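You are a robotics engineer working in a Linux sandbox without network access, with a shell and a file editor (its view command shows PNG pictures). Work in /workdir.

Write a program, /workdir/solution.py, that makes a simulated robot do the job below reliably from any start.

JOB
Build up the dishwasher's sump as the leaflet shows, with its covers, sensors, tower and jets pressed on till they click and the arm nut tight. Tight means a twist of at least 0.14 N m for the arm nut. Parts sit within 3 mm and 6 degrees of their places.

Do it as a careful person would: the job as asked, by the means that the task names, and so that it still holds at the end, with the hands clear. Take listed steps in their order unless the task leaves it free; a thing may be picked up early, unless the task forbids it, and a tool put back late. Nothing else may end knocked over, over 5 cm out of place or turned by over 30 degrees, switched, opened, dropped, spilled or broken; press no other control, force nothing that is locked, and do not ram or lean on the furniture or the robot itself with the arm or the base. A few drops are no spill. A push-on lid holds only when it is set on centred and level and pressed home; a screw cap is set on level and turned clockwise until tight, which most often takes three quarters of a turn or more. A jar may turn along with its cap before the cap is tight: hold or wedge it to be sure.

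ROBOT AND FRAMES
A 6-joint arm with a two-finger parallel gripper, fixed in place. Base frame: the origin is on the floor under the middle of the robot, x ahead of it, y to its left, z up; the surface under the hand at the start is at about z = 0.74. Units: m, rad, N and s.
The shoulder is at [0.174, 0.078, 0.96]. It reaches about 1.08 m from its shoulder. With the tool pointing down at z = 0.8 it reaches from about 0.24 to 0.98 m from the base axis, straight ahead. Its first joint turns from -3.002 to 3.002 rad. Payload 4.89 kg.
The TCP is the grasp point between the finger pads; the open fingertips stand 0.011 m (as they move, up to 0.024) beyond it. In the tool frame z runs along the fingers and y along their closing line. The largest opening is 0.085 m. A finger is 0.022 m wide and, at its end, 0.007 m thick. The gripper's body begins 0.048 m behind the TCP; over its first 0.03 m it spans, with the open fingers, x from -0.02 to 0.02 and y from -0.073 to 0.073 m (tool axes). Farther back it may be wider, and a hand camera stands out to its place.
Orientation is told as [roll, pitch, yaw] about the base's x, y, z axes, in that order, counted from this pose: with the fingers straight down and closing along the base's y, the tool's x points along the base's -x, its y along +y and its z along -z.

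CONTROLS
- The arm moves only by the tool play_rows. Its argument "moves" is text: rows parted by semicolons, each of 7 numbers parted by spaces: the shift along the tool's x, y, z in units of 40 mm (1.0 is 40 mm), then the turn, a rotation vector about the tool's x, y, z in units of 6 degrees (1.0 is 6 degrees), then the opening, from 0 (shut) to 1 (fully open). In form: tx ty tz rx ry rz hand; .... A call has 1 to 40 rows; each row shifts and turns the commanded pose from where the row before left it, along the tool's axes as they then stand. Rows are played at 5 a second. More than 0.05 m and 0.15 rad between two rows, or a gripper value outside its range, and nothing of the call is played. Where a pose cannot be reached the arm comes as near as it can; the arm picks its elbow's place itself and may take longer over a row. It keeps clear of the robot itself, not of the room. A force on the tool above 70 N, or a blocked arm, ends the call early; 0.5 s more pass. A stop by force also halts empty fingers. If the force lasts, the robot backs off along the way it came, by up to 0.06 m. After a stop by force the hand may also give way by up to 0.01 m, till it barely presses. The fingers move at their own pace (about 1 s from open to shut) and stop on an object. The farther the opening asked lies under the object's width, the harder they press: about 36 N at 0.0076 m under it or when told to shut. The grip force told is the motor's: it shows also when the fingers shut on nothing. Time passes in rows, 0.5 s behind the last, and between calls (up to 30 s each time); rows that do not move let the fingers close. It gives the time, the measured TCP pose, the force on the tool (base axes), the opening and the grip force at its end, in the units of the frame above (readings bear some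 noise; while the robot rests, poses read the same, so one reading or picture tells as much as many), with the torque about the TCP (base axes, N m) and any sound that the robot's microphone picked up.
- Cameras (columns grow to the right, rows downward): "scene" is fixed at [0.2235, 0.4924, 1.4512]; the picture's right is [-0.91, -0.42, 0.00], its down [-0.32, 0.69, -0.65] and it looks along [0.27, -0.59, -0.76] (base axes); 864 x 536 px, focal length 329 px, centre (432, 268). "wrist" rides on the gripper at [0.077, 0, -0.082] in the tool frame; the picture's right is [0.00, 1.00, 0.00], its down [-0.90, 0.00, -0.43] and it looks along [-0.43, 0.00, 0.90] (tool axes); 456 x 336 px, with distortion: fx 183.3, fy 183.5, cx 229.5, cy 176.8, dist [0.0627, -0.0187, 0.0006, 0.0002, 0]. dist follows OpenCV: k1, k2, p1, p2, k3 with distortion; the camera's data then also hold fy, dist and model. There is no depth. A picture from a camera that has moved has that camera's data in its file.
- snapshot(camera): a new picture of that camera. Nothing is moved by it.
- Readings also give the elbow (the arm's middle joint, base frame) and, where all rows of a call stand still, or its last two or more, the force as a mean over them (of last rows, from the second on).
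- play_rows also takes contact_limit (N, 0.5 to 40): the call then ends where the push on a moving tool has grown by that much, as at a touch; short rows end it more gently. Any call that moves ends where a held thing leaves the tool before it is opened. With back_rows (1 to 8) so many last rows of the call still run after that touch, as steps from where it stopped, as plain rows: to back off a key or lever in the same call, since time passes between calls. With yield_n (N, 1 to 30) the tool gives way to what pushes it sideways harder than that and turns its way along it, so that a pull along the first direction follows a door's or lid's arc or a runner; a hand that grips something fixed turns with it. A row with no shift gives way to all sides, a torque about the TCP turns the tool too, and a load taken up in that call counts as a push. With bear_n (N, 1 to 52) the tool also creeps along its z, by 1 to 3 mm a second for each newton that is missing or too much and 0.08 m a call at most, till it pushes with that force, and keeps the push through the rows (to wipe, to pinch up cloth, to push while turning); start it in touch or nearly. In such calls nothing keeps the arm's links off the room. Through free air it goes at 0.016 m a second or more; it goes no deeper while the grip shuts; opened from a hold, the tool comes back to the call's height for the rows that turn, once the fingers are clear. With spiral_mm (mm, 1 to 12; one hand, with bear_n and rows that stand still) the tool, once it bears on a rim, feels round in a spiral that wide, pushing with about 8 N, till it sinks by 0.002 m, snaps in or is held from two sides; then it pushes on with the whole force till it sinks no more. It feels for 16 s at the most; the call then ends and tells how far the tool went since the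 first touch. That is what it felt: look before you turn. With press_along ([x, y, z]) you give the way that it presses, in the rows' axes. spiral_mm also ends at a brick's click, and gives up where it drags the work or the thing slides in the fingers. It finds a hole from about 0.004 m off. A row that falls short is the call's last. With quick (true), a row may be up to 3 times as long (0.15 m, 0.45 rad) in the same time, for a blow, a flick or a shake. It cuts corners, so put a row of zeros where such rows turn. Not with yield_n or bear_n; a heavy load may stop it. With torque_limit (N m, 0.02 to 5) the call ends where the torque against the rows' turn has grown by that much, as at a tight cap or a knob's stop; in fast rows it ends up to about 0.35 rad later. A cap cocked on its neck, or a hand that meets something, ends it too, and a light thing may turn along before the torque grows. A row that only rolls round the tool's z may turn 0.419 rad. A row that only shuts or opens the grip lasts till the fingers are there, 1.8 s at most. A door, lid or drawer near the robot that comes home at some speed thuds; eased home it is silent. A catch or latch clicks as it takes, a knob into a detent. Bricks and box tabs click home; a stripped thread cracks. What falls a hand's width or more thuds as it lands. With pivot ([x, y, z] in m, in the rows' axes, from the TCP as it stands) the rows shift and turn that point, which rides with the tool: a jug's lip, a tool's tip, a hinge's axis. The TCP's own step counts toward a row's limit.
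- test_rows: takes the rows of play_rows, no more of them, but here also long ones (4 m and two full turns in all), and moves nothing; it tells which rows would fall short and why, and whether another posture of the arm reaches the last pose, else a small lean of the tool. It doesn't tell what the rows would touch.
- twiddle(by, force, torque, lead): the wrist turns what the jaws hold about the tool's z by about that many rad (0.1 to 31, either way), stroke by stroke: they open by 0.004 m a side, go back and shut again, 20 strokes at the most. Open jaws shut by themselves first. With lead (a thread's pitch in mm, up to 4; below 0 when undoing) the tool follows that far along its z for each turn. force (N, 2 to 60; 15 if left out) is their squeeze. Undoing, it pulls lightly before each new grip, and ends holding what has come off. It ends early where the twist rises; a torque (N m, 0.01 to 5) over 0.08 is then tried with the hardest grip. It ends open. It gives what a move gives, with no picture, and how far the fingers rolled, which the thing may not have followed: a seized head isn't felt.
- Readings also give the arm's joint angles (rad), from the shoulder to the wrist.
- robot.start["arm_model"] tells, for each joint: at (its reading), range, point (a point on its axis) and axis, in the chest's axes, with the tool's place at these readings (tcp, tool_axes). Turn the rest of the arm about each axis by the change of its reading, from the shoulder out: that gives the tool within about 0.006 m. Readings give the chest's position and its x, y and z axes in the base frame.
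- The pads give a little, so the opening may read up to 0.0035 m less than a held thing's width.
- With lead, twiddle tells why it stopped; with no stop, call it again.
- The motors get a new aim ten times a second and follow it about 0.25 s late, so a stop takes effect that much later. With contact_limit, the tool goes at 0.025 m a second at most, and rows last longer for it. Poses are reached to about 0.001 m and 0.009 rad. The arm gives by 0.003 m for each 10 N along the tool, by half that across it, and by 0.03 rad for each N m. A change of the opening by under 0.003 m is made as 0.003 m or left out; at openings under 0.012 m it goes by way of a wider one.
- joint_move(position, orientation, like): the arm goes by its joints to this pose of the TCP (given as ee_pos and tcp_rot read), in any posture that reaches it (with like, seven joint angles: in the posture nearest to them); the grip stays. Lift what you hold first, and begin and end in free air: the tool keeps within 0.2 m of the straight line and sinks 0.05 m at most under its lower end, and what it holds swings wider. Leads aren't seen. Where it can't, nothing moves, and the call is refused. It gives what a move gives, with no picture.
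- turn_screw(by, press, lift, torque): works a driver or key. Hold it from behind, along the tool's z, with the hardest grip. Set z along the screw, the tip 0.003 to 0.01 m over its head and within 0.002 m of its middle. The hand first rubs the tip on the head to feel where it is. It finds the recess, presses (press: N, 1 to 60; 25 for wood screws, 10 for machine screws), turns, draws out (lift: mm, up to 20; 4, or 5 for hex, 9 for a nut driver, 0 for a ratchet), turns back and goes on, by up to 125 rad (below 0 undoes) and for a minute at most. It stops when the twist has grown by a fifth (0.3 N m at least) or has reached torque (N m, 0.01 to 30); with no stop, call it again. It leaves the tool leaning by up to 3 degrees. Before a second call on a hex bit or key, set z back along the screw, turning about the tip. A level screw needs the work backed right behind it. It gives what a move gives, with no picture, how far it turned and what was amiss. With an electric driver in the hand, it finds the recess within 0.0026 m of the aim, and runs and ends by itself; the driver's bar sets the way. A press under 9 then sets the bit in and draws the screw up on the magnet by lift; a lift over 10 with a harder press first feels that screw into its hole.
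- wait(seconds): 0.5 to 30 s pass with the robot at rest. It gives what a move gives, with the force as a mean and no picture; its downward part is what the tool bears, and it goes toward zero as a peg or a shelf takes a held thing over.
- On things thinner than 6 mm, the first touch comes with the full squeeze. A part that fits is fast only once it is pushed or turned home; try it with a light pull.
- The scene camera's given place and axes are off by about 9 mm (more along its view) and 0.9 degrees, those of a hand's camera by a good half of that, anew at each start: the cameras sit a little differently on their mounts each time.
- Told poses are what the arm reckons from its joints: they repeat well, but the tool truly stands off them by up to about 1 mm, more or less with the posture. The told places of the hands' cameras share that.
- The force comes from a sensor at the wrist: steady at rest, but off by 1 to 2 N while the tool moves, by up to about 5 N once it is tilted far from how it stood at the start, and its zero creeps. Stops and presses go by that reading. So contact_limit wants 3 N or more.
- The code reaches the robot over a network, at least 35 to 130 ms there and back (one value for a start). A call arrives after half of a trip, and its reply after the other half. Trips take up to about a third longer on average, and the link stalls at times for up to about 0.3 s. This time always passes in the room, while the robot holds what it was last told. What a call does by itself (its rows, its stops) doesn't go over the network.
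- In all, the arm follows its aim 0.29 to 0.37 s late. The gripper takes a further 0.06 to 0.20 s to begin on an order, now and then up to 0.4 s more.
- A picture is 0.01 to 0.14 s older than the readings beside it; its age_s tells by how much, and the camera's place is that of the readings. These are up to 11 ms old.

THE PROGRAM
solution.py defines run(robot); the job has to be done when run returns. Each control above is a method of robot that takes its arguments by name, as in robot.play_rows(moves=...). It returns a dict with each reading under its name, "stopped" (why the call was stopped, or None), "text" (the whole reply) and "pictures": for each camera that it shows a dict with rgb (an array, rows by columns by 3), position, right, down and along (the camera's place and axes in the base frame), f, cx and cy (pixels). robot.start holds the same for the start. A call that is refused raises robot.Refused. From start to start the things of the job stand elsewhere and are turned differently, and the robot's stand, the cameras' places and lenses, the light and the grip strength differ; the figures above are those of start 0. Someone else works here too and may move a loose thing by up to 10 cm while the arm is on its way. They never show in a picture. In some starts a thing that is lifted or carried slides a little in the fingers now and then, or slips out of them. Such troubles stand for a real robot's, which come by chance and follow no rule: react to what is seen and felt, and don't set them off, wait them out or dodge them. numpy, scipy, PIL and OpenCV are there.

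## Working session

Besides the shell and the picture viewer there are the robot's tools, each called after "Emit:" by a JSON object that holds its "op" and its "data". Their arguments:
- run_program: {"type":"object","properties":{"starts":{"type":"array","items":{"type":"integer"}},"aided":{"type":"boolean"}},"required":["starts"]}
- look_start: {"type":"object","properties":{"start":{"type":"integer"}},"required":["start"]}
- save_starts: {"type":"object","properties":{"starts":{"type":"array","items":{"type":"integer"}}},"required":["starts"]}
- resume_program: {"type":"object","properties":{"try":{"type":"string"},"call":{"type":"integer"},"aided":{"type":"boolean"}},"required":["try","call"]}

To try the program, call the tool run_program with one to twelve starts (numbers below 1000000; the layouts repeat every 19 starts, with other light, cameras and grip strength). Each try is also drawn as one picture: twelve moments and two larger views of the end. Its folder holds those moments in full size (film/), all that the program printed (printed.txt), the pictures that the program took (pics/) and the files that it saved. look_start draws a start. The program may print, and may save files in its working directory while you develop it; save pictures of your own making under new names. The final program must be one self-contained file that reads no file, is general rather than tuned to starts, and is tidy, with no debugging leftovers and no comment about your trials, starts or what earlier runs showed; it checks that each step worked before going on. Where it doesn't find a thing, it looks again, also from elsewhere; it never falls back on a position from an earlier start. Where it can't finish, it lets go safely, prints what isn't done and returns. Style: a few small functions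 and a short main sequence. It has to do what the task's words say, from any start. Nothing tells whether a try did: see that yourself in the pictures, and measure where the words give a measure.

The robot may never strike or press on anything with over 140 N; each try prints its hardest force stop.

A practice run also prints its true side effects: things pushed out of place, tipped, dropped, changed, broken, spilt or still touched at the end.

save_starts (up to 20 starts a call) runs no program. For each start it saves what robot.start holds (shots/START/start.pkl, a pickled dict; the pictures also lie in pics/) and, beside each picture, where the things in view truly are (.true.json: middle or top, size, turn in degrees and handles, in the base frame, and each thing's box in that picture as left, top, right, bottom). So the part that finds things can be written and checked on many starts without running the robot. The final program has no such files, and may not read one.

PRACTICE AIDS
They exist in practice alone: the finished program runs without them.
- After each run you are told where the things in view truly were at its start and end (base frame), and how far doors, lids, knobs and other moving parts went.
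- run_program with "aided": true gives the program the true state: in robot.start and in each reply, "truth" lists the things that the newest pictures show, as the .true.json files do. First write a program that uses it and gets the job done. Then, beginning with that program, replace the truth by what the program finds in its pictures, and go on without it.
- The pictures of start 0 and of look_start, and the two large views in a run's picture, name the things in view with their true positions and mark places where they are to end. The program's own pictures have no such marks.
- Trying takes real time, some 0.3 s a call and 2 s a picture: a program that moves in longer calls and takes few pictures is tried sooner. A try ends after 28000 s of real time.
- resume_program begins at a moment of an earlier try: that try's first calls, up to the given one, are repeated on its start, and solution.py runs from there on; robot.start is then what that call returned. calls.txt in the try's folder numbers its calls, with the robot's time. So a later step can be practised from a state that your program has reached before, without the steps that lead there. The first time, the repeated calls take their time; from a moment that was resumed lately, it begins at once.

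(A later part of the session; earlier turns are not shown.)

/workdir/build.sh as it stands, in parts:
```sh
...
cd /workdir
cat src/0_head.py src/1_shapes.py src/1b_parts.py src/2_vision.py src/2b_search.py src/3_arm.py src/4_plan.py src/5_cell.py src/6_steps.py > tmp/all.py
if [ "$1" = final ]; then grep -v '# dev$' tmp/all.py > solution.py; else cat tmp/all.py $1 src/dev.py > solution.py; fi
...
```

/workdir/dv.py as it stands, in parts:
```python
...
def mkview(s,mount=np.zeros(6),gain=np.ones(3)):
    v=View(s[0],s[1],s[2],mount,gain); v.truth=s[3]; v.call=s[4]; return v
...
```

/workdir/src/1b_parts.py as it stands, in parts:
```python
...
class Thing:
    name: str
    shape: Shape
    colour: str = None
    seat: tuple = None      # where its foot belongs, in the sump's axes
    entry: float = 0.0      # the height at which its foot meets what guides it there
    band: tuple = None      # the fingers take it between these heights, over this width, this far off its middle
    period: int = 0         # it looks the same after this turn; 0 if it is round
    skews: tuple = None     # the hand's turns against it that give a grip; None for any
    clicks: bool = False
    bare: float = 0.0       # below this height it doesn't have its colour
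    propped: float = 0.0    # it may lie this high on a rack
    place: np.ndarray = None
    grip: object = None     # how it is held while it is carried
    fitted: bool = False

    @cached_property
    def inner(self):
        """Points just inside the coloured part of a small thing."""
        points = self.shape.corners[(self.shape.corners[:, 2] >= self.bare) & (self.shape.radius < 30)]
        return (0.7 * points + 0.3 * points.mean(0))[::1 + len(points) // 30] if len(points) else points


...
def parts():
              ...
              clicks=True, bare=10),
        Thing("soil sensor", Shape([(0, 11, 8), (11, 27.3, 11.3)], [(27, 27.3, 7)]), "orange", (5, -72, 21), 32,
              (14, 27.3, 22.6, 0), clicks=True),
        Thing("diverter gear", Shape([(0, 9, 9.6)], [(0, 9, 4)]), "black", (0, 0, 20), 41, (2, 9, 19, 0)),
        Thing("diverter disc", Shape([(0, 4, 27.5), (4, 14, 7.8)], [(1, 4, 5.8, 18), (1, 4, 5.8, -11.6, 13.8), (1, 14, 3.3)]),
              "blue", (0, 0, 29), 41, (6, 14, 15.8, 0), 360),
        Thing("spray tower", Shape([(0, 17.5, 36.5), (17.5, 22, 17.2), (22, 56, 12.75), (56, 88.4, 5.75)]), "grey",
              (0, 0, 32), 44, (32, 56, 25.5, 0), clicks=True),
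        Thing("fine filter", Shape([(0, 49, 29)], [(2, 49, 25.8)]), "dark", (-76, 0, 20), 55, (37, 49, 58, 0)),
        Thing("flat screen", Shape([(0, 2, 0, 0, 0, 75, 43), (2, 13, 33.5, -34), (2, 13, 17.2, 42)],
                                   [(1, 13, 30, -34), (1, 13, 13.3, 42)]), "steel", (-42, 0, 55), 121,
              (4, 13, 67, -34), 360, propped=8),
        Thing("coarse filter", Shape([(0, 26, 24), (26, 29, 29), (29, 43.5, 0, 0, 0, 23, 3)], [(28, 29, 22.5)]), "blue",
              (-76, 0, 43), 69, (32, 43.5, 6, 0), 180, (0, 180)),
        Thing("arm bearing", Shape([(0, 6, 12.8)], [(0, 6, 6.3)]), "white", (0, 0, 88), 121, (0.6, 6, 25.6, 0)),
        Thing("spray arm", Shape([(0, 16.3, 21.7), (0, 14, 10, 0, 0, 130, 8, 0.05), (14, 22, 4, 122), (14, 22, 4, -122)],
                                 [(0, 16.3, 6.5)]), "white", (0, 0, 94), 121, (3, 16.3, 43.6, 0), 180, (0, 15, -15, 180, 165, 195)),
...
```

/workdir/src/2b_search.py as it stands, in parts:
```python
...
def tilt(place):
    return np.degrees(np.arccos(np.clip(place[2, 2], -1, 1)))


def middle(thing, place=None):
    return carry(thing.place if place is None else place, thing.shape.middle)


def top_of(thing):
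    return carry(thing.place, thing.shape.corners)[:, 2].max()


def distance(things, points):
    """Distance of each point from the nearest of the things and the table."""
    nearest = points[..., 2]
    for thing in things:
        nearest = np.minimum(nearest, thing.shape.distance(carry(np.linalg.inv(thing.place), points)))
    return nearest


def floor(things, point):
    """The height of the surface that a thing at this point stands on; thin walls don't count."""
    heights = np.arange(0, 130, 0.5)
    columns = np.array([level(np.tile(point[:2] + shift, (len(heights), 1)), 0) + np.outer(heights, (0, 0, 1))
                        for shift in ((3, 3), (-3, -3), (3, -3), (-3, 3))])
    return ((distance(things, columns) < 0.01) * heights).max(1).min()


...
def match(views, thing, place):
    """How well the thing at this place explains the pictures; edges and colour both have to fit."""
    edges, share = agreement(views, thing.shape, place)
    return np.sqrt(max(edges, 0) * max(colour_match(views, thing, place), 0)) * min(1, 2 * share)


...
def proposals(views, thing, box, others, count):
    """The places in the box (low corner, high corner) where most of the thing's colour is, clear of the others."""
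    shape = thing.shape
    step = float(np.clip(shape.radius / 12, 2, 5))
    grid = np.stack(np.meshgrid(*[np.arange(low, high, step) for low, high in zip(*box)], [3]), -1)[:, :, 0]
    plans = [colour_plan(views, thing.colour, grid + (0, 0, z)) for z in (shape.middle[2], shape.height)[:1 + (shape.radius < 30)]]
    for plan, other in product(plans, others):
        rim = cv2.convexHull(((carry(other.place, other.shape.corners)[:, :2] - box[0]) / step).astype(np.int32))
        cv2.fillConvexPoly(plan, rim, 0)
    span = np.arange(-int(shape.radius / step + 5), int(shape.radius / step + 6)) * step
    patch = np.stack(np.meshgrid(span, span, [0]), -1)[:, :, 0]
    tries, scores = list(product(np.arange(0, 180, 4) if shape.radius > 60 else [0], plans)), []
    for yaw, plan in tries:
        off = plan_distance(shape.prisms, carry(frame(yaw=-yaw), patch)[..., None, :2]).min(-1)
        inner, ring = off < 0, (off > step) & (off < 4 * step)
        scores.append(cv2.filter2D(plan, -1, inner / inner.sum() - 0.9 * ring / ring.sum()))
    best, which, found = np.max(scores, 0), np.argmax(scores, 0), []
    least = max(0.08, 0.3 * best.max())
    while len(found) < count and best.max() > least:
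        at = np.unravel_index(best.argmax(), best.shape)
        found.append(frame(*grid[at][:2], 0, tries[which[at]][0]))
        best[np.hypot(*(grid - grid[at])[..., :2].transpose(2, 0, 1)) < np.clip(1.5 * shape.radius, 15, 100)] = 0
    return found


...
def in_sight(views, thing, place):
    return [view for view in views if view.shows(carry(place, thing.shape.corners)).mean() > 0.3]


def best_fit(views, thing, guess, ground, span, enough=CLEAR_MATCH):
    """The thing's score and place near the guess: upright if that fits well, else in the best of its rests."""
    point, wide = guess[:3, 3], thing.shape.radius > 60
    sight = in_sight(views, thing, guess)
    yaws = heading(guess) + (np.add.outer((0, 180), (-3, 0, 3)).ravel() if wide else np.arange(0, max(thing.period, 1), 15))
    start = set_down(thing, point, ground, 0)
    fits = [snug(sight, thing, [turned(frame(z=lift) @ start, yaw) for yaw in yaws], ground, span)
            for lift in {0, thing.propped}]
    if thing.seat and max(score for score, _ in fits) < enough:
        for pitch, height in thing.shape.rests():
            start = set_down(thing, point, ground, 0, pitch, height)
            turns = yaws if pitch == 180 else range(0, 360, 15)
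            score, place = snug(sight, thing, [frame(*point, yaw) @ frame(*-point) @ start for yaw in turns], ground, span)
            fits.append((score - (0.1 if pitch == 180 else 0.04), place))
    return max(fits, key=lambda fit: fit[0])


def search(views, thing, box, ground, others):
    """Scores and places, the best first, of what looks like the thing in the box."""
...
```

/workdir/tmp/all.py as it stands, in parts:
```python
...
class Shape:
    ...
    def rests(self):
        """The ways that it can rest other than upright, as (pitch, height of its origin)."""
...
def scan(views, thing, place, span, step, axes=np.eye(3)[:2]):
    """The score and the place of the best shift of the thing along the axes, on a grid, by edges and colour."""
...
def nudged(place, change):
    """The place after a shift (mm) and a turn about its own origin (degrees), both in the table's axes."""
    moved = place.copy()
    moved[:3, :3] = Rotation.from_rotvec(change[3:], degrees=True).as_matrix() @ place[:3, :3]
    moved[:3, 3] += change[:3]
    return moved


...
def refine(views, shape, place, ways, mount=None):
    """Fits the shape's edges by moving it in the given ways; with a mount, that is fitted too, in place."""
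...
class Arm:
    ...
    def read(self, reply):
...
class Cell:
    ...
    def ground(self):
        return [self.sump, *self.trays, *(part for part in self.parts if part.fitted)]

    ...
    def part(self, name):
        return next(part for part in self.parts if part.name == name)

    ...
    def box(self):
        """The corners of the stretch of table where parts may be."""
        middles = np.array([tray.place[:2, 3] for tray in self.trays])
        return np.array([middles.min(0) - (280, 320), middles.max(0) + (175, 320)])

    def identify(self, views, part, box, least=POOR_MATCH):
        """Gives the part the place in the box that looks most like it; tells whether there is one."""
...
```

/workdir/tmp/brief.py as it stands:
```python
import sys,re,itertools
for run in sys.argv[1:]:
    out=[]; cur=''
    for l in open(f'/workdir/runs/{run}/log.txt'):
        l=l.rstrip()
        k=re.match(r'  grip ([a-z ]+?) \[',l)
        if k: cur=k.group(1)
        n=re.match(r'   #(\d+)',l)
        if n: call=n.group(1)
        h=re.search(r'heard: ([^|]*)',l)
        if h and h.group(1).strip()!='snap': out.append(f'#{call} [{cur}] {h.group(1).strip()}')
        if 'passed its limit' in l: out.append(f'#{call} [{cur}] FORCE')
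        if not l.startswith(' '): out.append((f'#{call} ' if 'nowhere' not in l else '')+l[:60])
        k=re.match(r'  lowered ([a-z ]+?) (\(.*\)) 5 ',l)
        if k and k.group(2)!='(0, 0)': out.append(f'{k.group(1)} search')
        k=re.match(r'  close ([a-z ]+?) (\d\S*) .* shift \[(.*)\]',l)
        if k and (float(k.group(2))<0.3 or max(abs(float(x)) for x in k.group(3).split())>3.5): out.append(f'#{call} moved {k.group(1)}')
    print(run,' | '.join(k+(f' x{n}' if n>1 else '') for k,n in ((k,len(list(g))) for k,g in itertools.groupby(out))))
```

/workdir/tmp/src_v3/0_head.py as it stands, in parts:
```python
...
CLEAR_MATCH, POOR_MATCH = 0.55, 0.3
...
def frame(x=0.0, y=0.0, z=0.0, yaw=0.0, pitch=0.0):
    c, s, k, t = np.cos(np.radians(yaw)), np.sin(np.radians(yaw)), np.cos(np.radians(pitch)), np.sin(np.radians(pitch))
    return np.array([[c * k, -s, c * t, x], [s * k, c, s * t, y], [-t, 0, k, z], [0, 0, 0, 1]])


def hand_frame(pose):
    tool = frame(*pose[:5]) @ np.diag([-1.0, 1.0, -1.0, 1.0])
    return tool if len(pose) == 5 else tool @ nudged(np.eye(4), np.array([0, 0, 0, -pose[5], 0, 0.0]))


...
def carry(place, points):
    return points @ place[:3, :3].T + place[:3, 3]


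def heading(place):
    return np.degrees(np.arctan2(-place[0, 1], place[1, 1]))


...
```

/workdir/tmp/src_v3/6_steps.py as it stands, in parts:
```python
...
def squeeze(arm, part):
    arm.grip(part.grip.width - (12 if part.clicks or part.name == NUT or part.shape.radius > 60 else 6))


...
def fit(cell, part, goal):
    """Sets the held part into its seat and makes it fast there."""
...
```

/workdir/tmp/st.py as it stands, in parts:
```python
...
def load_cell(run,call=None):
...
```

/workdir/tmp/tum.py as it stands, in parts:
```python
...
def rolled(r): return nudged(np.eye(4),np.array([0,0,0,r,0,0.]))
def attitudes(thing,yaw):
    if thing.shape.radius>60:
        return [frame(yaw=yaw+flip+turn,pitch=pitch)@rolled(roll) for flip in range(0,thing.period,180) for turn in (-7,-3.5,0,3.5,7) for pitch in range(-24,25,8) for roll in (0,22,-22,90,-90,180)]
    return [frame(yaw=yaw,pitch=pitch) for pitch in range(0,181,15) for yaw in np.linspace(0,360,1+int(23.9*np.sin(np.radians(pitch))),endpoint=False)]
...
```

```bash
cd /workdir && python tmp/brief.py 019_start0 019_start1 019_start2 019_start5 019_start6 019_start7 019_start12 019_start16 | cut -c1-700; python tmp/brief.py 018_start0 018_start1 018_start2 018_start5 018_start6 018_start7 018_start9 018_start11 018_start12 018_start16 | cut -c1-600; grep -h '^  hold' runs/01[89]*/log.txt | awk '{print}' | grep -E 'spray arm|flat screen|coarse' | head -50
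```

```text
019_start0 #80 [arm nut] pop | #80 X spin 117.1 [-5.1  0.9 29.7] 0.03 139 True False | #81 arm nut: it slipped out of the fingers | #89 [arm nut] pop | #105 X spin 114.8 [-3.3 -1.4 29.8] 0.03 139 True False | #109 X spin 112.0 [-4.  -2.  28.7] 0.02 139 True False | #110 arm nut: it slipped out of the fingers | #134 X spin 111.0 [-2.1  3.8 27.9] 0.04 139 True False | #135 arm nut: it slipped out of the fingers | #159 X spin 110.8 [-0.3  1.1  2.6] 0.04 -125 True True | #166 X tight [0.17, 0.22, 0.23, 0.24, -0.1, 0.33, 0.35] | #167 arm nut: it slipped out of the fingers | #191 X spin 110.7 [-0.1  0.4  0.3] 0.01 -145 True True | #198 X tight [0.18, 0.21, 0.21, 0.23, 0.29, 0.31, -0.03] | #240 X a
019_start1 #71 [arm nut] pop | #84 [arm nut] FORCE | #84 X spin 118.9 [-1.1  0.   0.8] -0.02 -160 True True | #85 Traceback (most recent call last): | #85 ValueError: operands could not be broadcast together with sh
019_start2 #54 spray arm: it slipped out of the fingers | #93 X spin 117.5 [-3.6 -0.9 28.3] 0.03 139 False False | #94 arm nut: it slipped out of the fingers | #102 [arm nut] pop | #118 X spin 115.1 [-0.4  0.8 27.2] 0.04 139 True False | #122 [arm nut] pop | #122 X spin 113.8 [-4.1 -0.2 28.1] 0.01 139 True False | #126 X spin 112.4 [-4.8  0.5 29.4] 0.02 139 True False | #130 X spin 110.5 [-4.7  1.2 30.8] 0.05 139 True False | #138 X tight [0.05, 0.05, 0.04, 0.05, 0.07, 0.11, 0.18] | #139 arm nut: it slipped out of the fingers | #147 [arm nut] pop | #163 X spin 111.0 [ 0.  -0.7  2.2] 0.01 -142 True True | #170 X tight [0.18, 0.23, 0.23, 0.23, 0.3, 0.33, 0.33] | #194 X arm nut -95.2 [('short s
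019_start5 #84 X spin 117.5 [-4.6 -1.6 28.5] 0.02 139 False False | #85 arm nut: it slipped out of the fingers | #93 [arm nut] pop | #93 arm nut: it slipped out of the fingers | #101 moved arm nut | #103 moved arm nut | #107 moved arm nut | #110 arm nut: the hand has no room to take it | #114 arm nut: the hand has no room to take it | #118 moved arm nut | #120 moved arm nut | #123 moved arm nut | #125 moved arm nut | #127 moved arm nut | #127 arm nut: it does not stay where it was seen | #132 arm nut: the hand has no room to take it | #140 arm nut: the hand has no room to take it | #144 moved arm nut | #146 moved arm nut | #152 moved arm nut | #154 moved arm nut | #155 arm nut: the hand has 
019_start6 #93 X spin 116.9 [-3.7  0.3 30.1] 0.03 139 False False | #97 X spin 115.5 [-4.5  0.8 29.4] 0.01 139 False False | #101 X spin 114.0 [-4.4 -0.3 29.2] 0.02 139 False False | #105 X spin 112.7 [-2.3 -0.9 29.5] 0.01 139 False False | #109 X spin 110.3 [-5.  -4.1 31.1] 0.0 139 False False | #115 [arm nut] pop | #117 X tight [0.02, 0.03, 0.01, 0.02, 0.04, 0.02, 0.02] | #119 arm nut: it slipped out of the fingers | #127 [arm nut] pop | #143 X spin 110.4 [-0.6  0.1  3.8] 0.0 -80 True True | #150 X tight [0.17, 0.2, 0.19, 0.19, 0.23, 0.26, 0.25] | #174 X arm nut 12.0 [('short spray', 94, -167.0, 0), ('spray towe | #205 X pinch [742. 181. 108. -48.   0.  90.] True False 26.4 [-0. | #211 X f
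019_start7 #81 X spin 116.9 [-4.3 -0.4 28.6] 0.04 139 False False | #85 [arm nut] pop | #85 X spin 115.1 [-2.8 -1.6 27.4] 0.02 139 True False | #89 X spin 113.9 [-2.1 -1.5 29.3] 0.03 139 True False | #93 X spin 112.2 [-4.4 -1.5 27.6] 0.03 139 True False | #97 X spin 110.7 [-6.8 -0.8 31. ] 0.02 139 True False | #105 X tight [0.02, 0.03, 0.02, 0.0, 0.02, 0.02, 0.05] | #120 X arm nut 168.5 [('short spray', 94, -11.0, 0), ('spray towe | #140 X pinch [527. 220. 108. -73.   0.  90.] True False 26.9 [ 0. | #146 X first end jet 168.4 [('short spray', 94, -11.0, 0), ('spra | #186 X pinch [ 761.  122.  108. -172.    0.  -90.] True False 26. | #203 X second end jet 168.2 [('short spray', 94, -12.0, 0),
019_start12 #92 X spin 117.3 [-4.6 -1.1 28.9] 0.03 139 False False | #96 [arm nut] pop | #96 X spin 116.1 [-3.5 -1.1 28.7] 0.01 139 True False | #100 X spin 114.5 [-3.9 -1.7 31. ] 0.04 139 True False | #104 X spin 113.0 [-1.3  0.6 29.9] 0.04 139 True False | #108 X spin 111.6 [-1.9 -0.7 27.4] 0.02 139 True False | #112 X spin 111.1 [-2.5  0.1  3.1] -0.01 77 True True | #119 X tight [0.2, 0.29, 0.27, 0.25, 0.35, 0.36, 0.29] | #120 arm nut: it slipped out of the fingers | #128 [arm nut] pop | #144 X spin 112.2 [0.5 1.  4.3] -0.01 -146 True True | #166 X arm nut -86.9 [('short spray', 94, -87.0, 0), ('spray towe | #186 X pinch [658. 202. 108. -67.   0.  90.] True False 26.4 [ 0. | #192 X first 
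019_start16 #93 X spin 117.1 [-1.4 -0.7 29. ] 0.07 139 False False | #97 X spin 115.6 [-3.4  0.3 31.1] 0.04 139 False False | #101 X spin 114.3 [-2.5  0.1 28. ] 0.0 138 False False | #105 X spin 112.7 [-2.9 -0.7 30.5] 0.0 139 False False | #109 [arm nut] pop | #109 X spin 111.0 [-4.3  0.4 29.6] 0.02 138 True False | #117 X tight [0.02, 0.02, -0.01, 0.02, 0.03, -0.02, -0.01] | #119 arm nut: it slipped out of the fingers | #127 [arm nut] pop | #143 X spin 110.9 [-1.3  0.2  2.7] 0.04 -107 True True | #149 [arm nut] pop | #150 X tight [0.18, 0.21, 0.19, 0.2, 0.19, 0.36, 0.35] | #152 arm nut: it slipped out of the fingers | #160 [arm nut] pop | #176 X spin 111.9 [-1.7  0.   3.7] -0.03 -129 True T
018_start0 #24 moved spray tower | #83 X spin 132.7 [-7.7 -1.3 30.8] 0.03 139 False | #87 [arm nut] pop | #87 X spin 132.3 [-3.6  1.2 11.2] 0.1 139 True | #91 X spin 132.5 [-2.1  1.5  8.4] 0.08 139 True | #95 X spin 132.5 [-3.5  1.6 13.1] 0.07 139 True | #99 X spin 132.3 [-2.2  1.9 10.6] 0.09 139 True | #103 X spin 132.5 [-2.1 -0.7 11. ] 0.08 139 True | #107 X spin 132.3 [-2.2 -0.5  8.5] 0.07 139 True | #111 X spin 132.6 [0.  0.9 7.5] 0.05 139 True | #115 X spin 132.3 [-1.4 -2.5 11.2] 0.07 139 True | #119 X spin 132.5 [ 0.6  0.2 10.7] 0.07 139 True | #121 Traceback (most recent call last): | #
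018_start1 #60 [spray arm] pop | spray arm search | #66 spray arm: it does not sit right | #72 spray arm: the hand has no room to take it | #76 moved spray arm | #80 moved spray arm | spray arm: it is nowhere to be seen x6 | #234 Traceback (most recent call last): | #234 <run_path>.Failure: the spray arm could not be fitted
018_start2 #74 [arm nut] pop | #81 X spin 132.7 [-8.6  0.8 29.2] 0.02 139 True | #85 X spin 132.6 [-3.3  2.3 13.7] 0.05 138 True | #89 X spin 132.7 [0.  1.2 8.4] 0.07 139 True | #93 X spin 132.7 [ 0.2  0.9 10.4] 0.04 139 True | #97 X spin 132.7 [ 0.7  1.  10.7] 0.05 139 True | #101 X spin 132.7 [-1.5  2.3  8.6] 0.05 139 True | #105 X spin 132.6 [-1.3  3.3 11.5] 0.05 139 True | #109 X spin 133.0 [-0.8  2.3 10.3] 0.05 139 True | #113 X spin 132.7 [-0.6  2.5 10. ] 0.07 139 True | #117 X spin 132.7 [-0.1  1.8 11.8] 0.07 139 True | #119 Traceback (most recent call last): | #119 <run_path>.Failure: 
018_start5 #55 spray arm: it slipped out of the fingers | #83 [arm nut] pop | #95 X spin 132.4 [-6.1 -1.2 29.7] 0.05 139 True | #99 X spin 132.5 [-0.3  2.5  7.9] 0.07 139 True | #103 X spin 132.5 [-3.1 -0.4 12.4] 0.07 139 True | #107 X spin 132.3 [0.4 0.8 9.9] 0.09 139 True | #111 X spin 132.4 [-2.6  1.1  8.9] 0.06 139 True | #115 X spin 132.8 [-3.9  0.1 10.9] 0.06 139 True | #119 X spin 132.4 [-3.9  0.9 10.9] 0.08 139 True | #123 X spin 132.4 [-2.   2.6 10.6] 0.07 139 True | #127 X spin 132.6 [-1.7  2.8  8.4] 0.09 139 True | #131 X spin 132.5 [-2.8  0.1 12.1] 0.05 139 True | #133 Traceback (m
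018_start6 #92 [arm nut] pop | #92 X spin 131.0 [-5.7 -1.7 28.4] 0.03 139 True | #96 X spin 131.0 [ 0.4 -4.1  9.9] 0.09 139 True | #100 X spin 130.9 [ 1.4 -3.6 10.3] 0.09 139 True | #104 X spin 131.0 [ 0.3 -3.5 10.1] 0.07 139 True | #108 X spin 130.9 [-0.7 -1.3 10.9] 0.09 139 True | #112 X spin 131.0 [-1.  -4.8  8.3] 0.08 139 True | #116 X spin 131.1 [-2.8 -4.8 10.3] 0.04 139 True | #120 X spin 131.2 [-1.6 -4.5  8.9] 0.09 139 True | #124 X spin 131.1 [-1.  -4.7 10.9] 0.09 139 True | #128 X spin 131.2 [-0.1 -5.8  8.9] 0.1 139 True | #130 Traceback (most recent call last): | #130 <run_path>.Fail
018_start7 #68 [arm nut] pop | #81 X spin 132.3 [-7.9 -2.9 29.3] 0.03 139 True | #85 X spin 132.2 [ 0.2  0.1 10.1] 0.06 139 True | #89 X spin 132.1 [-2.2 -1.3 10.8] 0.09 139 True | #93 X spin 132.1 [-3.5 -3.  11.3] 0.0 139 True | #97 X spin 132.1 [-3.2  0.2 11.4] 0.06 139 True | #101 X spin 131.9 [-2.3 -0.2 11.2] 0.07 139 True | #105 X spin 132.1 [-2.1 -0.5 11. ] 0.1 139 True | #109 X spin 132.1 [-0.1 -0.5 11. ] 0.06 139 True | #113 X spin 132.0 [-2.1 -1.  13. ] 0.06 139 True | #117 X spin 132.0 [ 0.8 -0.5 10.4] 0.08 139 True | #119 Traceback (most recent call last): | #119 <run_path>.Failure:
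018_start9 #52 arm bearing: the fingers met something on the way down | #59 arm bearing: the fingers met something on the way down | #66 arm bearing: the fingers met something on the way down | #73 arm bearing: the fingers met something on the way down | #80 [arm bearing] FORCE | #80 arm bearing: the fingers did not get hold of it | #84 moved arm bearing | #102 spray arm: it slipped out of the fingers | #144 [arm nut] pop | #144 X spin 132.1 [-7.7  0.  29.9] 0.0 139 True | #148 X spin 132.2 [-3.6 -0.2  9.5] 0.07 139 True | #152 X spin 132.0 [-3.3 -0.5 11.8] 0.06 139 True | #156 X spin 132.2 [-
018_start11 #83 [arm nut] pop | #83 X spin 131.2 [-4.7  0.7 28.1] 0.02 139 True | #87 X spin 131.1 [-0.2  2.8  9.5] 0.06 139 True | #91 X spin 131.3 [-0.5  1.7  9.8] 0.06 139 True | #95 X spin 131.2 [-0.6  2.   9.9] 0.07 139 True | #99 X spin 131.2 [-0.5  2.2  9. ] 0.08 139 True | #103 X spin 131.1 [-0.2  3.   9.4] 0.05 139 True | #107 X spin 131.0 [-1.1  3.9 10.1] 0.05 139 True | #111 X spin 131.2 [0.6 1.3 9.2] 0.07 139 True | #115 X spin 131.0 [-0.1  0.5 12.1] 0.1 139 True | #119 X spin 131.1 [1.1 0.2 7.3] 0.04 139 True | #121 Traceback (most recent call last): | #121 <run_path>.Failure: the
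018_start12 #81 [arm nut] pop | #92 X spin 132.9 [-7.6 -1.6 28.9] 0.06 139 True | #96 X spin 132.6 [-2.3 -0.9  9.1] 0.09 139 True | #100 X spin 132.6 [-1.3 -1.6 10.8] 0.06 139 True | #104 X spin 132.7 [0.3 0.1 9.8] 0.08 139 True | #108 X spin 132.7 [-1.9 -1.1 12.4] 0.07 139 True | #112 X spin 132.7 [-1.7  0.3  9.4] 0.08 139 True | #116 X spin 132.7 [-2.   0.3 10.4] 0.07 139 True | #120 X spin 132.7 [-2.2  0.7 10.2] 0.12 139 True | #124 X spin 132.7 [-1.9  1.6  9.5] 0.08 139 True | #128 X spin 132.8 [-2.1  0.7 10.6] 0.09 139 True | #130 Traceback (most recent call last): | #130 <run_path>.Failu
018_start16 spray arm search x5 | #92 [spray arm] pop | spray arm search x3 | #103 spray arm: it does not go down into its place | #149 [arm nut] pop | #149 X spin 132.3 [-5.8 -1.7 30. ] 0.02 139 True | #153 X spin 132.3 [-2.2 -0.7 11.8] 0.06 139 True | #157 X spin 132.4 [-1.4 -0.2  8.1] 0.05 139 True | #161 X spin 132.3 [ 0.4 -2.4 11.6] 0.08 139 True | #165 X spin 132.4 [-2.4 -2.8  9.8] 0.11 139 True | #169 X spin 132.2 [-3.2 -3.4  9.8] 0.06 139 True | #173 X spin 132.4 [-0.4 -1.7  7.3] 0.05 139 True | #177 X spin 132.3 [ 0.7 -1.  11.6] 0.1 139 True | #181 X spin 132.3 [-1.1  0.5  8.1] 0.06 1
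  hold spray arm 0.47 0.48 [ 1.1  0.  -1.9] 1.1 -0.2
  hold spray arm 0.18 0.32 [-2.3  0.  -0. ] 1.9 0.3
  hold spray arm 0.47 0.54 [ 1.8  0.  -0.9] 1.6 -0.3
  hold spray arm 0.49 0.52 [-0.4  0.  -0.2] 20.2 0.2
  hold spray arm 0.24 0.34 [-5.2  0.   8.3] 0.2 0.2
  hold spray arm 0.45 0.46 [ 0.3 -0.  -0.2] 0.2 0.2
  hold spray arm 0.31 0.44 [1.1 0.  0.8] 0.9 -0.1
  hold spray arm 0.51 0.57 [ 1.2 -0.  -1.4] 9.8 -0.2
  hold spray arm 0.46 0.49 [ 0.4  0.  -0.1] 20.1 0.1
  hold spray arm 0.52 0.54 [ 1.  -0.  -1.4] 0.2 -0.3
  hold spray arm 0.18 0.54 [0.6 0.  4.7] 10.1 0.3
  hold spray arm 0.49 0.49 [ 0.8  0.  -1.4] 0.5 0.1
  hold spray arm 0.57 0.63 [ 0.5 -0.  -0.3] 0.6 0.1
  hold spray arm 0.46 0.53 [-1.  -0.   0.1] 19.5 -0.1
  hold spray arm 0.35 0.43 [0.9 0.  8.5] 1.3 0.1
  hold spray arm 0.4 0.47 [ 1.7 -0.  -1.5] 0.3 0.0
  hold spray arm 0.5 0.56 [ 1.1 -0.  -1.3] 9.5 -0.2
  hold spray arm 0.47 0.48 [-0.7  0.   0. ] 19.7 0.0
  hold spray arm 0.54 0.54 [ 0.7 -0.  -1.3] 0.1 0.1
```

```bash
cd /workdir && cat tmp/slips.py; python tmp/slips.py 12 | cut -c1-230
```

```text
import pickle,sys,glob,os,numpy as np,re
for f in sorted(glob.glob('/workdir/runs/0[1-9][0-9]_*/rec.pkl')):
    run=f.split('/')[-2]
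    if int(run[:3])<int(sys.argv[1]): continue
    txt=open(f.replace('rec.pkl','log.txt')).read() if os.path.exists(f.replace('rec.pkl','log.txt')) else ''
    if 'left the tool' not in txt and 'held thing' not in txt: continue
    rec=pickle.load(open(f,'rb')); cur=''
    for l in txt.split('\n'):
        k=re.match(r'  grip ([a-z ]+?) \[',l)
        if k: cur=k.group(1); gl=l
        k=re.match(r'   #(\d+).*held thing',l)
        if k and cur!='arm nut':
            i=int(k.group(1)); print(run,gl[:120]); print(l[:220])
            last=None
            for j in list(range(i-4,min(i+9,len(rec)))):
                T=[t for t in rec[j][2].get('truth') or [] if cur.split()[-1] in t['name'] and cur.split()[-2] in t['name']]
                s=str([(np.round(np.array(t['centre'])*1000-(0,0,740),1).tolist(),t['yaw'],t.get('tilt')) for t in T])
                if T and s!=last: print('    ',j,s); last=s
013_start0   grip spray arm [709.7 568.6  28.7  15.    0. ] 57 True [648. 182. 119. -72.   0.] [ 0.   0.  24.7]
   #270 t514 w2206 play n17  p(702.5 519.2 156.7) y4 l0 F[-0.8, -0.7, 0.2] T0.020 g31.5/0 stops so far: 2, the hardest at 70 N | stopped in row 7: the held thing left the tool; the commanded pose is now the measured one
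     266 [([710.0, 568.0, 15.0], 0.0, 0)]
     270 [([711.0, 573.0, 15.0], 9.0, 0)]
     278 [([711.0, 573.0, 15.0], 8.0, 0)]
013_start0   grip spray arm [710.9 574.2  36.   -6.4   0. ] 57 True [648. 182. 126.  78.   0.] [ 0.  0. 32.]
   #279 t527 w2256 play n17  p(660.0 253.8 164.5) y63 l0 F[-0.3, 0.0, 0.2] T0.010 g31.1/0 stops so far: 2, the hardest at 70 N | stopped in row 15: the held thing left the tool; the commanded pose is now the measured one
     275 [([711.0, 573.0, 15.0], 9.0, 0)]
     278 [([711.0, 573.0, 15.0], 8.0, 0)]
     279 [([581.0, 319.0, 21.0], 3.0, 32)]
     280 [([580.0, 328.0, 16.0], -3.0, 14)]
014_start0   grip coarse filter [684.3 398.8  60.   90.6   0. ] 19 True [644. 258.  99.  93.   0.] [ 0. -0. 56.]
   #213 t363 w1607 play n10  p(664.8 330.8 187.6) y92 l-0 F[-0.3, -0.5, 0.6] T0.020 g0.0/29 stopped in row 8: the held thing left the tool; the commanded pose is now the measured one
     209 [([685.0, 398.0, 26.0], -90.0, 0)]
     212 [([685.0, 398.0, 26.0], -89.0, 0)]
     213 [([676.0, 327.0, 28.0], 105.0, 156)]
015_start11   grip arm bearing [666.1 629.   29.1 -30.    0. ] 39 True [674. 335. 113. -23.   0.] [ 0.   0.  25.1]
   #87 t141 w458 play n1  p(666.7 629.6 32.7) y-30 l0 F[0.2, -0.3, 1.5] T0.020 g19.9/0 stopped in row 1: the held thing left the tool; the commanded pose is now the measured one
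     83 [([667.0, 629.0, 7.0], -36.0, 0)]
     87 [([667.0, 630.0, 7.0], -38.0, 0)]
     94 [([667.0, 629.0, 7.0], -38.0, 0)]
     95 [([674.0, 334.0, 135.0], -31.0, 0)]
017_start0   grip spray tower [815.6 -47.3  59.6   0.    0. ] 38 True [647. 182.  88.   3.   0.] [ 0.   0.  55.6]
   #176 t244 w1140 play n2  p(648.0 189.3 100.0) y0 l0 F[-1.6, 9.4, 2.9] T0.020 g53.6/16 stopped in row 2: the held thing left the tool; the commanded pose is now the measured one
018_start5   grip spray arm [707.9 668.4  28.5  -0.2 -10. ] 57 True [668. 276. 118. -86. -10.] [ 1.7  0.  24.6]
   #55 t108 w363 play n19  p(706.4 666.4 140.6) y-0 l-10 F[0.0, 0.6, 0.5] T-0.010 g31.7/0 stopped in row 6: the held thing left the tool; the commanded pose is now the measured one
     51 [([710.0, 668.0, 15.0], 0.0, 0)]
     54 [([710.0, 667.0, 15.0], 0.0, 0)]
     55 [([709.0, 667.0, 15.0], 0.0, 0)]
018_start9   grip spray arm [796.7 567.8  28.5   0.2 -10. ] 57 True [746. 183. 118. -89. -10.] [ 1.7  0.  24.6]
   #102 t193 w699 play n19  p(792.5 558.9 181.6) y-1 l-10 F[-1.1, 0.3, 0.2] T0.010 g31.8/0 stops so far: 1, the hardest at 70 N | stopped in row 8: the held thing left the tool; the commanded pose is now the measured one
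     98 [([800.0, 568.0, 15.0], 0.0, 0)]
     101 [([800.0, 567.0, 15.0], 0.0, 0)]
     102 [([800.0, 572.0, 15.0], 1.0, 0)]
019_start2   grip spray arm [706.  571.2  28.7 -14.2   0. ] 57 True [657. 187. 119.  70.   0.] [ 0.   0.  24.7]
   #54 t109 w467 play n18  p(704.9 566.0 157.7) y-13 l-0 F[0.9, 0.6, -0.4] T0.000 g32.0/0 stopped in row 7: the held thing left the tool; the commanded pose is now the measured one
     50 [([705.0, 572.0, 15.0], 1.0, 0)]
     54 [([706.0, 572.0, 15.0], 1.0, 0)]
020_start22   grip spray tower [865.2   2.9  59.6   0.    0. ] 38 True [697. 242.  88.   4.   0.] [ 0.   0.  55.6]
   #42 t97 w422 play n12  p(697.3 241.7 123.0) y4 l0 F[0.3, -0.6, -0.9] T0.000 g13.9/0 stopped in row 12: the held thing left the tool; the commanded pose is now the measured one
```

```bash
cd /workdir && cp -r src tmp/src_v4 && python - <<'E'
import re
def sub(f,a,b,n=1):
    s=open(f).read(); assert s.count(a)>=1,(f,a); assert n!=1 or s.count(a)==1,(f,a,s.count(a)); open(f,'w').write(s.replace(a,b))
# parts
sub('src/1b_parts.py','''    fitted: bool = False
''','''    astray: bool = False    # it has fallen or been pushed, and may lie in any way
    fitted: bool = False
''')
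sub('src/1b_parts.py','[(2, 49, 25.8)]','[(0, 49, 25.8)]')
sub('src/1b_parts.py','''    @cached_property
    def inner(self):''','''    @property
    def wide(self):
        return self.shape.radius > 60

    @cached_property
    def inner(self):''')
for f in ('src/2b_search.py','src/6_steps.py'):
    s=open(f).read(); s=s.replace('thing.shape.radius > 60','thing.wide').replace('part.shape.radius > 60','part.wide').replace('if shape.radius > 60','if thing.wide'); open(f,'w').write(s)
sub('src/2b_search.py','''def best_fit(views, thing, guess, ground, span, enough=CLEAR_MATCH):
    """The thing's score and place near the guess: upright if that fits well, else in the best of its rests."""
    point, wide = guess[:3, 3], thing.wide
    sight = in_sight(views, thing, guess)
    yaws = heading(guess) + (np.add.outer((0, 180), (-3, 0, 3)).ravel() if wide else np.arange(0, max(thing.period, 1), 15))
''','''def attitudes(thing, yaw):
    """All the ways that a fallen thing may be turned; a wide one runs about along that yaw."""
    if thing.wide:
        turns = product(range(0, thing.period, 180), (-7, -3.5, 0, 3.5, 7), range(-24, 25, 8), (0, 22, -22, 90, -90, 180))
        return [frame(yaw=yaw + flip + turn, pitch=pitch) @ rolled(roll) for flip, turn, pitch, roll in turns]
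    return [frame(yaw=yaw, pitch=pitch) for pitch in range(0, 181, 15)
            for yaw in np.linspace(0, 360, 1 + int(23.9 * np.sin(np.radians(pitch))), endpoint=False)]


def tumbled_fit(views, thing, point, yaw, ground, span):
    """The best fit of the thing in any attitude with its middle near the point, and its score."""
    ray = np.sum([(point - view.eye) / np.linalg.norm(point - view.eye) for view in views], 0)
    axes = np.linalg.svd(ray[None])[2] * [[2], [1], [1]]
    tries = [scan(views, thing, centred(thing, turn, point), span, span / 5, axes) for turn in attitudes(thing, yaw)]
    tries, fits = [place for _, place in sorted(tries, key=lambda found: -found[0])], []
    for place in [place for place in tries if tilt(place) < 80][:4] + [place for place in tries if tilt(place) > 80][:6]:
        spins = [0] if thing.wide else range(0, max(thing.period, 1), 15)
        place = max((scan(views, thing, place @ frame(yaw=spin), 2, 1, axes) for spin in spins), key=lambda found: found[0])[1]
        for _ in range(3):
            place = refine(views, thing.shape, place, np.eye(6))
        afloat = abs(distance(ground, carry(place, thing.shape.corners)).min())
        doubt = 0.06 + 0.1 * (tilt(place) > 100 and thing.shape.height < thing.shape.radius) + min(max(afloat - 3, 0) / 50, 0.15)
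        fits.append((match(views, thing, place) - doubt, place if tilt(place) > 5 else frame(*place[:3, 3], heading(place))))
    return max(fits, key=lambda fit: fit[0])


def best_fit(views, thing, guess, ground, span, enough=CLEAR_MATCH):
    """The thing's score and place near the guess: upright if that fits well, else in the best of its rests, or tumbled."""
    point, sight = guess[:3, 3], in_sight(views, thing, guess)
    yaws = heading(guess) + (np.add.outer((0, 180), (-3, 0, 3)).ravel() if thing.wide else np.arange(0, max(thing.period, 1), 15))
''')
sub('src/2b_search.py','''            fits.append((score - (0.1 if pitch == 180 else 0.04), place))
''','''            fits.append((score - (0.1 if pitch == 180 else 0.04), place))
        if thing.astray and sight:
            over = np.array([*point[:2], point[2] or floor(ground, point) + 15])
            fits.append(tumbled_fit(sight, thing, over, heading(guess), ground, max(span, 14)))
''')
sub('src/2b_search.py','''def top_of(thing):''','''def centred(thing, turn, point):
    """The place of the thing that is turned so, with its middle at the point."""
    return frame(*point - middle(thing, turn)) @ turn


def top_of(thing):''')
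sub('src/0_head.py','''def hand_frame(pose):
    tool = frame(*pose[:5]) @ np.diag([-1.0, 1.0, -1.0, 1.0])
    return tool if len(pose) == 5 else tool @ nudged(np.eye(4), np.array([0, 0, 0, -pose[5], 0, 0.0]))
''','''def rolled(angle):
    return frame(yaw=-90) @ frame(pitch=angle) @ frame(yaw=90)


def hand_frame(pose):
    tool = frame(*pose[:5]) @ np.diag([-1.0, 1.0, -1.0, 1.0])
    return tool if len(pose) == 5 else tool @ rolled(-pose[5])
''')
E
cat > tmp/hu.py <<'E'
exec(open('/workdir/tmp/st.py').read())
assert np.allclose(rolled(30),nudged(np.eye(4),np.array([0,0,0,30.,0,0])))
def load(i):
    for d in pickle.load(open(f'/workdir/tmp/drops{i}.pkl','rb')):
        c=load_cell(d['run'],d['calls'][0]); d['cell']=c; d['views']=[mkview(s,c.mount,c.gain) for s in d['snaps']]; d['part']=c.part(d['name']); d['part'].place=None; d['part'].astray=True
        yield d
        d.clear()
if __name__=='__main__':
    names=sys.argv[2:]
    for d in load(int(sys.argv[1])):
        P=d['part']; cell=d['cell']; t0=time.time(); near=d['near']
        if names and not any(n in P.name for n in names): continue
        with contextlib.redirect_stdout(io.StringIO()) as o:
            ok=cell.identify(d['views'][:2],P,np.clip([near[:2]-170,near[:2]+170],*cell.box()),0)
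        sc=re.findall(r'\((0\.\d+)',o.getvalue())[:2]
        if not d['truth']: print(d['run'][9:],P.name,'gone',sc,flush=True); continue
        c,yaw,tl=d['truth']
        if not ok: print(d['run'][9:],P.name,'NONE',np.round(c-near)[:2],tl,flush=True); continue
        err=lambda p:np.linalg.norm(carry(p,np.array([0,0,P.shape.height/2]))-c)
        e=err(P.place); s='%s %s %s e%.0f T%.0f/%.0f z%.0f %.0fs'%(d['run'][9:],P.name,','.join(sc),e,tilt(P.place),tl,c[2],time.time()-t0)
        if e<25:
            sc,p=best_fit(d['views'][2:],P,frame(*middle(P),heading(P.place)),cell.ground(),12,enough=0.7)
            s+=' > %.2f e%.0f T%.0f'%(sc,err(p),tilt(p))+('' if err(p)<4 and min(abs(tilt(p)-tl),abs(180-tilt(p)-tl)+99*(P.name not in('flood float','arm bearing','fine filter')))<9 else ' BAD')
        else: s+=' MISS '+str(np.round(c-near)[:2])
        print(s,flush=True)
E
(python tmp/hu.py 0 > tmp/h0 2>&1 &  python tmp/hu.py 1 > tmp/h1 2>&1; wait); python tmp/hu.py 2 > tmp/h2 2>&1; cat tmp/h[012] | sort -k2,3
```

```text
20 arm bearing 0.42,0.42 e162 T41/70 z33 3s MISS [-14.  22.]
21 arm bearing 0.28,0.27 e240 T47/0 z7 4s MISS [-27. 118.]
24 arm bearing 0.75,0.27 e1 T0/0 z3 3s > 0.72 e1 T0
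25 arm bearing 0.65,0.27 e2 T0/0 z7 3s > 0.69 e2 T0
27 arm bearing 0.36,0.35 e126 T93/180 z3 4s MISS [16. 13.]
20 arm nut gone ['0.26', '0.24']
21 arm nut gone ['0.49', '0.48']
24 arm nut gone ['0.26', '0.24']
28 arm nut gone ['0.56', '0.32']
19 coarse filter 0.57 e3 T160/150 z24 3s > 0.56 e1 T154
20 coarse filter 0.19,0.16 e76 T0/0 z91 4s MISS [0. 2.]
21 coarse filter 0.52,0.52 e1 T23/23 z29 5s > 0.56 e1 T22
23 coarse filter 0.58,0.46 e1 T16/17 z27 4s > 0.63 e1 T17
24 coarse filter 0.52,0.24 e1 T123/80 z28 4s > 0.39 e9 T154 BAD
25 coarse filter 0.56 e2 T80/80 z28 3s > 0.57 e4 T76
26 coarse filter 0.68 e3 T152/150 z25 2s > 0.66 e2 T154
27 coarse filter 0.63 e1 T15/14 z27 2s > 0.66 e1 T14
28 coarse filter NONE [-44.  11.] 80.0
34 coarse filter 0.58 e2 T0/150 z24 1s > 0.65 e1 T153
20 diverter disc 0.54 e1 T0/0 z11 3s > 0.63 e1 T0
21 diverter disc 0.17 e175 T45/26 z38 2s MISS [11.  3.]
23 diverter disc NONE [-1.  3.] 23.0
24 diverter disc 0.66 e1 T5/5 z18 2s > 0.70 e1 T6
25 diverter disc 0.58 e5 T0/10 z12 0s > 0.67 e2 T10
27 diverter disc 0.68 e1 T24/24 z17 2s > 0.69 e1 T24
28 diverter disc 0.59 e1 T22/22 z17 3s > 0.70 e1 T23
19 drain cover 0.58,0.3 e5 T0/166 z19 3s > 0.72 e1 T14 BAD
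26 drain cover 0.66,0.28 e1 T39/142 z22 4s > 0.68 e1 T37 BAD
34 drain cover 0.71,0.3 e2 T45/135 z23 3s > 0.73 e2 T47 BAD
36 drain cover 0.76,0.22 e1 T17/18 z17 5s > 0.75 e1 T18
19 drain rotor 0.32,0.32 e100 T49/74 z12 7s MISS [ 12. -44.]
26 drain rotor 0.31,0.28 e75 T72/73 z12 8s MISS [-63. -28.]
34 drain rotor 0.44,0.3 e2 T72/74 z12 6s > 0.39 e2 T72
36 drain rotor 0.17,0.12 e135 T133/0 z34 9s MISS [0. 2.]
19 fine filter 0.3,0.29 e24 T90/180 z28 4s > 0.42 e4 T11 BAD
26 fine filter 0.35,0.26 e205 T42/0 z45 4s MISS [3. 8.]
34 fine filter 0.34,0.24 e334 T126/90 z33 4s MISS [ 85. 197.]
36 fine filter 0.4,0.36 e3 T0/6 z35 4s > 0.31 e2 T10
20 first end jet gone ['0.56']
21 first end jet gone ['0.54']
23 first end jet gone ['0.53', '0.51']
24 first end jet gone ['0.57']
25 first end jet gone ['0.55']
27 first end jet gone ['0.46']
28 first end jet gone []
19 flat screen 0.25,0.22 e91 T180/6 z24 7s MISS [ 24. -30.]
26 flat screen 0.23,0.2 e11 T0/26 z25 8s > 0.45 e1 T27
34 flat screen 0.31,0.27 e66 T0/0 z18 12s MISS [ 21. -15.]
36 flat screen 0.5,0.22 e1 T15/15 z28 6s > 0.43 e1 T16
20 flood float NONE [ -3. -13.] 0.0
21 flood float 0.75 e3 T0/0 z10 0s > 0.81 e2 T0
23 flood float 0.8 e1 T0/180 z14 0s > 0.81 e1 T0
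24 flood float 0.71 e1 T39/139 z19 1s > 0.72 e1 T39
25 flood float 0.49 e15 T0/0 z30 1s > 0.78 e1 T0
27 flood float 0.78 e1 T0/0 z10 0s > 0.84 e1 T0
28 flood float 0.63 e6 T0/159 z16 0s > 0.79 e1 T20
19 soil sensor 0.04 e130 T0/0 z33 2s MISS [ 0. -1.]
26 soil sensor NONE [-40.  19.] 90.0
34 soil sensor 0.49 e2 T90/90 z16 2s > 0.51 e2 T90
36 soil sensor 0.51,0.51 e1 T90/90 z16 2s > 0.50 e1 T87
19 spray arm 0.18,0.12 e97 T0/0 z66 6s MISS [-2.  0.]
20 spray arm 0.61,0.21 e1 T174/172 z19 8s > 0.66 e1 T174
21 spray arm 0.68,0.23 e8 T180/0 z23 7s > 0.68 e2 T0
23 spray arm 0.51,0.25 e1 T89/90 z26 9s > 0.53 e3 T90
24 spray arm 0.35,0.3 e108 T93/90 z26 8s MISS [10. 13.]
25 spray arm 0.65,0.25 e1 T18/18 z23 9s > 0.68 e1 T18
26 spray arm 0.17,0.12 e180 T0/11 z70 4s MISS [-6.  6.]
27 spray arm 0.67,0.24 e1 T6/6 z27 10s > 0.68 e1 T6
28 spray arm 0.67,0.23 e1 T180/180 z15 6s > 0.69 e1 T180
36 spray arm 0.68,0.11 e1 T16/17 z28 7s > 0.66 e1 T18
19 spray tower gone ['0.43', '0.17']
22 spray tower gone ['0.27', '0.27']
26 spray tower gone ['0.49', '0.15']
34 spray tower gone ['0.28', '0.21']
36 spray tower gone ['0.23', '0.21']
19 valve cap 0.47,0.41 e7 T91/90 z20 3s > 0.44 e1 T90
26 valve cap 0.67,0.24 e1 T0/180 z10 3s > 0.64 e1 T0 BAD
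34 valve cap 0.48,0.33 e1 T90/90 z20 4s > 0.52 e1 T90
36 valve cap 0.52 e1 T0/0 z14 3s > 0.49 e1 T0
```

```bash
cd /workdir && python - <<'E'
import re,glob,collections
D=collections.defaultdict(list)
for f in sorted(glob.glob('runs/0[12]*/log.txt')):
    if int(f[5:8])<13: continue
    for k in re.finditer(r'  lowered ([a-z ]+) \(0, 0\) 5 (\S+)',open(f).read()): D[k.group(1)].append(float(k.group(2)))
for n,v in D.items(): print(n,len(v),sorted(round(x) for x in v))
E
cat runs/019_start0/*.txt | grep -iE 'mass|weight|slip|slid' | head -5; ls runs/019_start0; python - <<'E'
import pickle
rec=pickle.load(open('/workdir/runs/019_start0/rec.pkl','rb'))
print(rec[0][2]['truth'][0])
E
```

```text
flood float 12 [0, 0, 0, 1, 1, 1, 1, 1, 1, 1, 1, 2]
drain rotor 12 [0, 0, 0, 0, 0, 0, 0, 1, 1, 1, 1, 1]
check valve 12 [0, 0, 0, 1, 1, 1, 1, 1, 1, 1, 1, 2]
float stop 12 [-2, 1, 1, 1, 1, 2, 6, 7, 7, 7, 7, 8]
drain cover 20 [0, 0, 1, 1, 1, 1, 1, 1, 1, 1, 1, 1, 1, 1, 1, 2, 2, 2, 2, 5]
valve cap 12 [1, 1, 1, 1, 1, 1, 1, 2, 6, 6, 6, 6]
heat probe 13 [4, 4, 5, 5, 5, 5, 5, 6, 6, 6, 6, 7, 8]
soil sensor 12 [1, 1, 1, 1, 1, 1, 1, 2, 9, 9, 9, 9]
diverter gear 17 [0, 0, 0, 0, 1, 1, 1, 1, 1, 1, 1, 1, 2, 13, 19, 19, 19]
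diverter disc 18 [0, 0, 0, 0, 0, 0, 0, 0, 0, 1, 1, 1, 1, 1, 1, 1, 2, 9]
spray tower 54 [1, 1, 1, 1, 1, 1, 1, 1, 1, 1, 1, 1, 1, 1, 1, 1, 1, 1, 1, 1, 1, 1, 1, 1, 1, 1, 1, 1, 1, 1, 1, 1, 1, 1, 1, 1, 1, 1, 1, 1, 1, 2, 2, 2, 2, 2, 2, 2, 2, 2, 2, 2, 4, 5]
fine filter 19 [0, 0, 0, 0, 0, 0, 1, 1, 1, 1, 1, 1, 1, 1, 1, 1, 2, 2, 33]
flat screen 18 [0, 0, 0, 1, 1, 1, 1, 1, 1, 1, 1, 1, 1, 1, 1, 2, 13, 14]
coarse filter 8 [0, 0, 1, 1, 1, 1, 1, 1]
arm bearing 40 [0, 0, 0, 0, 0, 0, 0, 0, 0, 0, 1, 1, 1, 1, 1, 1, 1, 1, 1, 1, 1, 1, 1, 1, 1, 1, 1, 1, 2, 2, 2, 2, 2, 13, 20, 20, 21, 30, 31, 31]
spray arm 40 [0, 0, 0, 0, 0, 0, 0, 0, 0, 0, 1, 1, 1, 1, 1, 1, 1, 1, 1, 1, 1, 1, 1, 1, 1, 1, 2, 2, 2, 4, 4, 4, 8, 15, 15, 15, 16, 25, 25, 26]
arm nut 47 [-3, -3, -3, -3, -3, -3, -3, -2, -2, -2, -1, -1, 0, 0, 0, 0, 0, 0, 0, 0, 0, 0, 0, 0, 0, 0, 0, 0, 0, 0, 0, 0, 0, 0, 0, 0, 0, 0, 0, 0, 0, 0, 0, 0, 0, 1, 2]
first end jet 4 [-3, -3, 0, 0]
arm nut: it slipped out of the fingers
arm nut: it slipped out of the fingers
arm nut: it slipped out of the fingers
arm nut: it slipped out of the fingers
calls.txt
film.png
log.txt
printed.txt
rec.pkl
solution.py
states.pkl
{'name': 'dishwasher sump', 'centre': [0.648, 0.182, 0.767], 'size': [0.27, 0.205, 0.055], 'yaw': -87.0, 'tilt': 0, 'foot_top_z': [0.74, 0.795]}
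```

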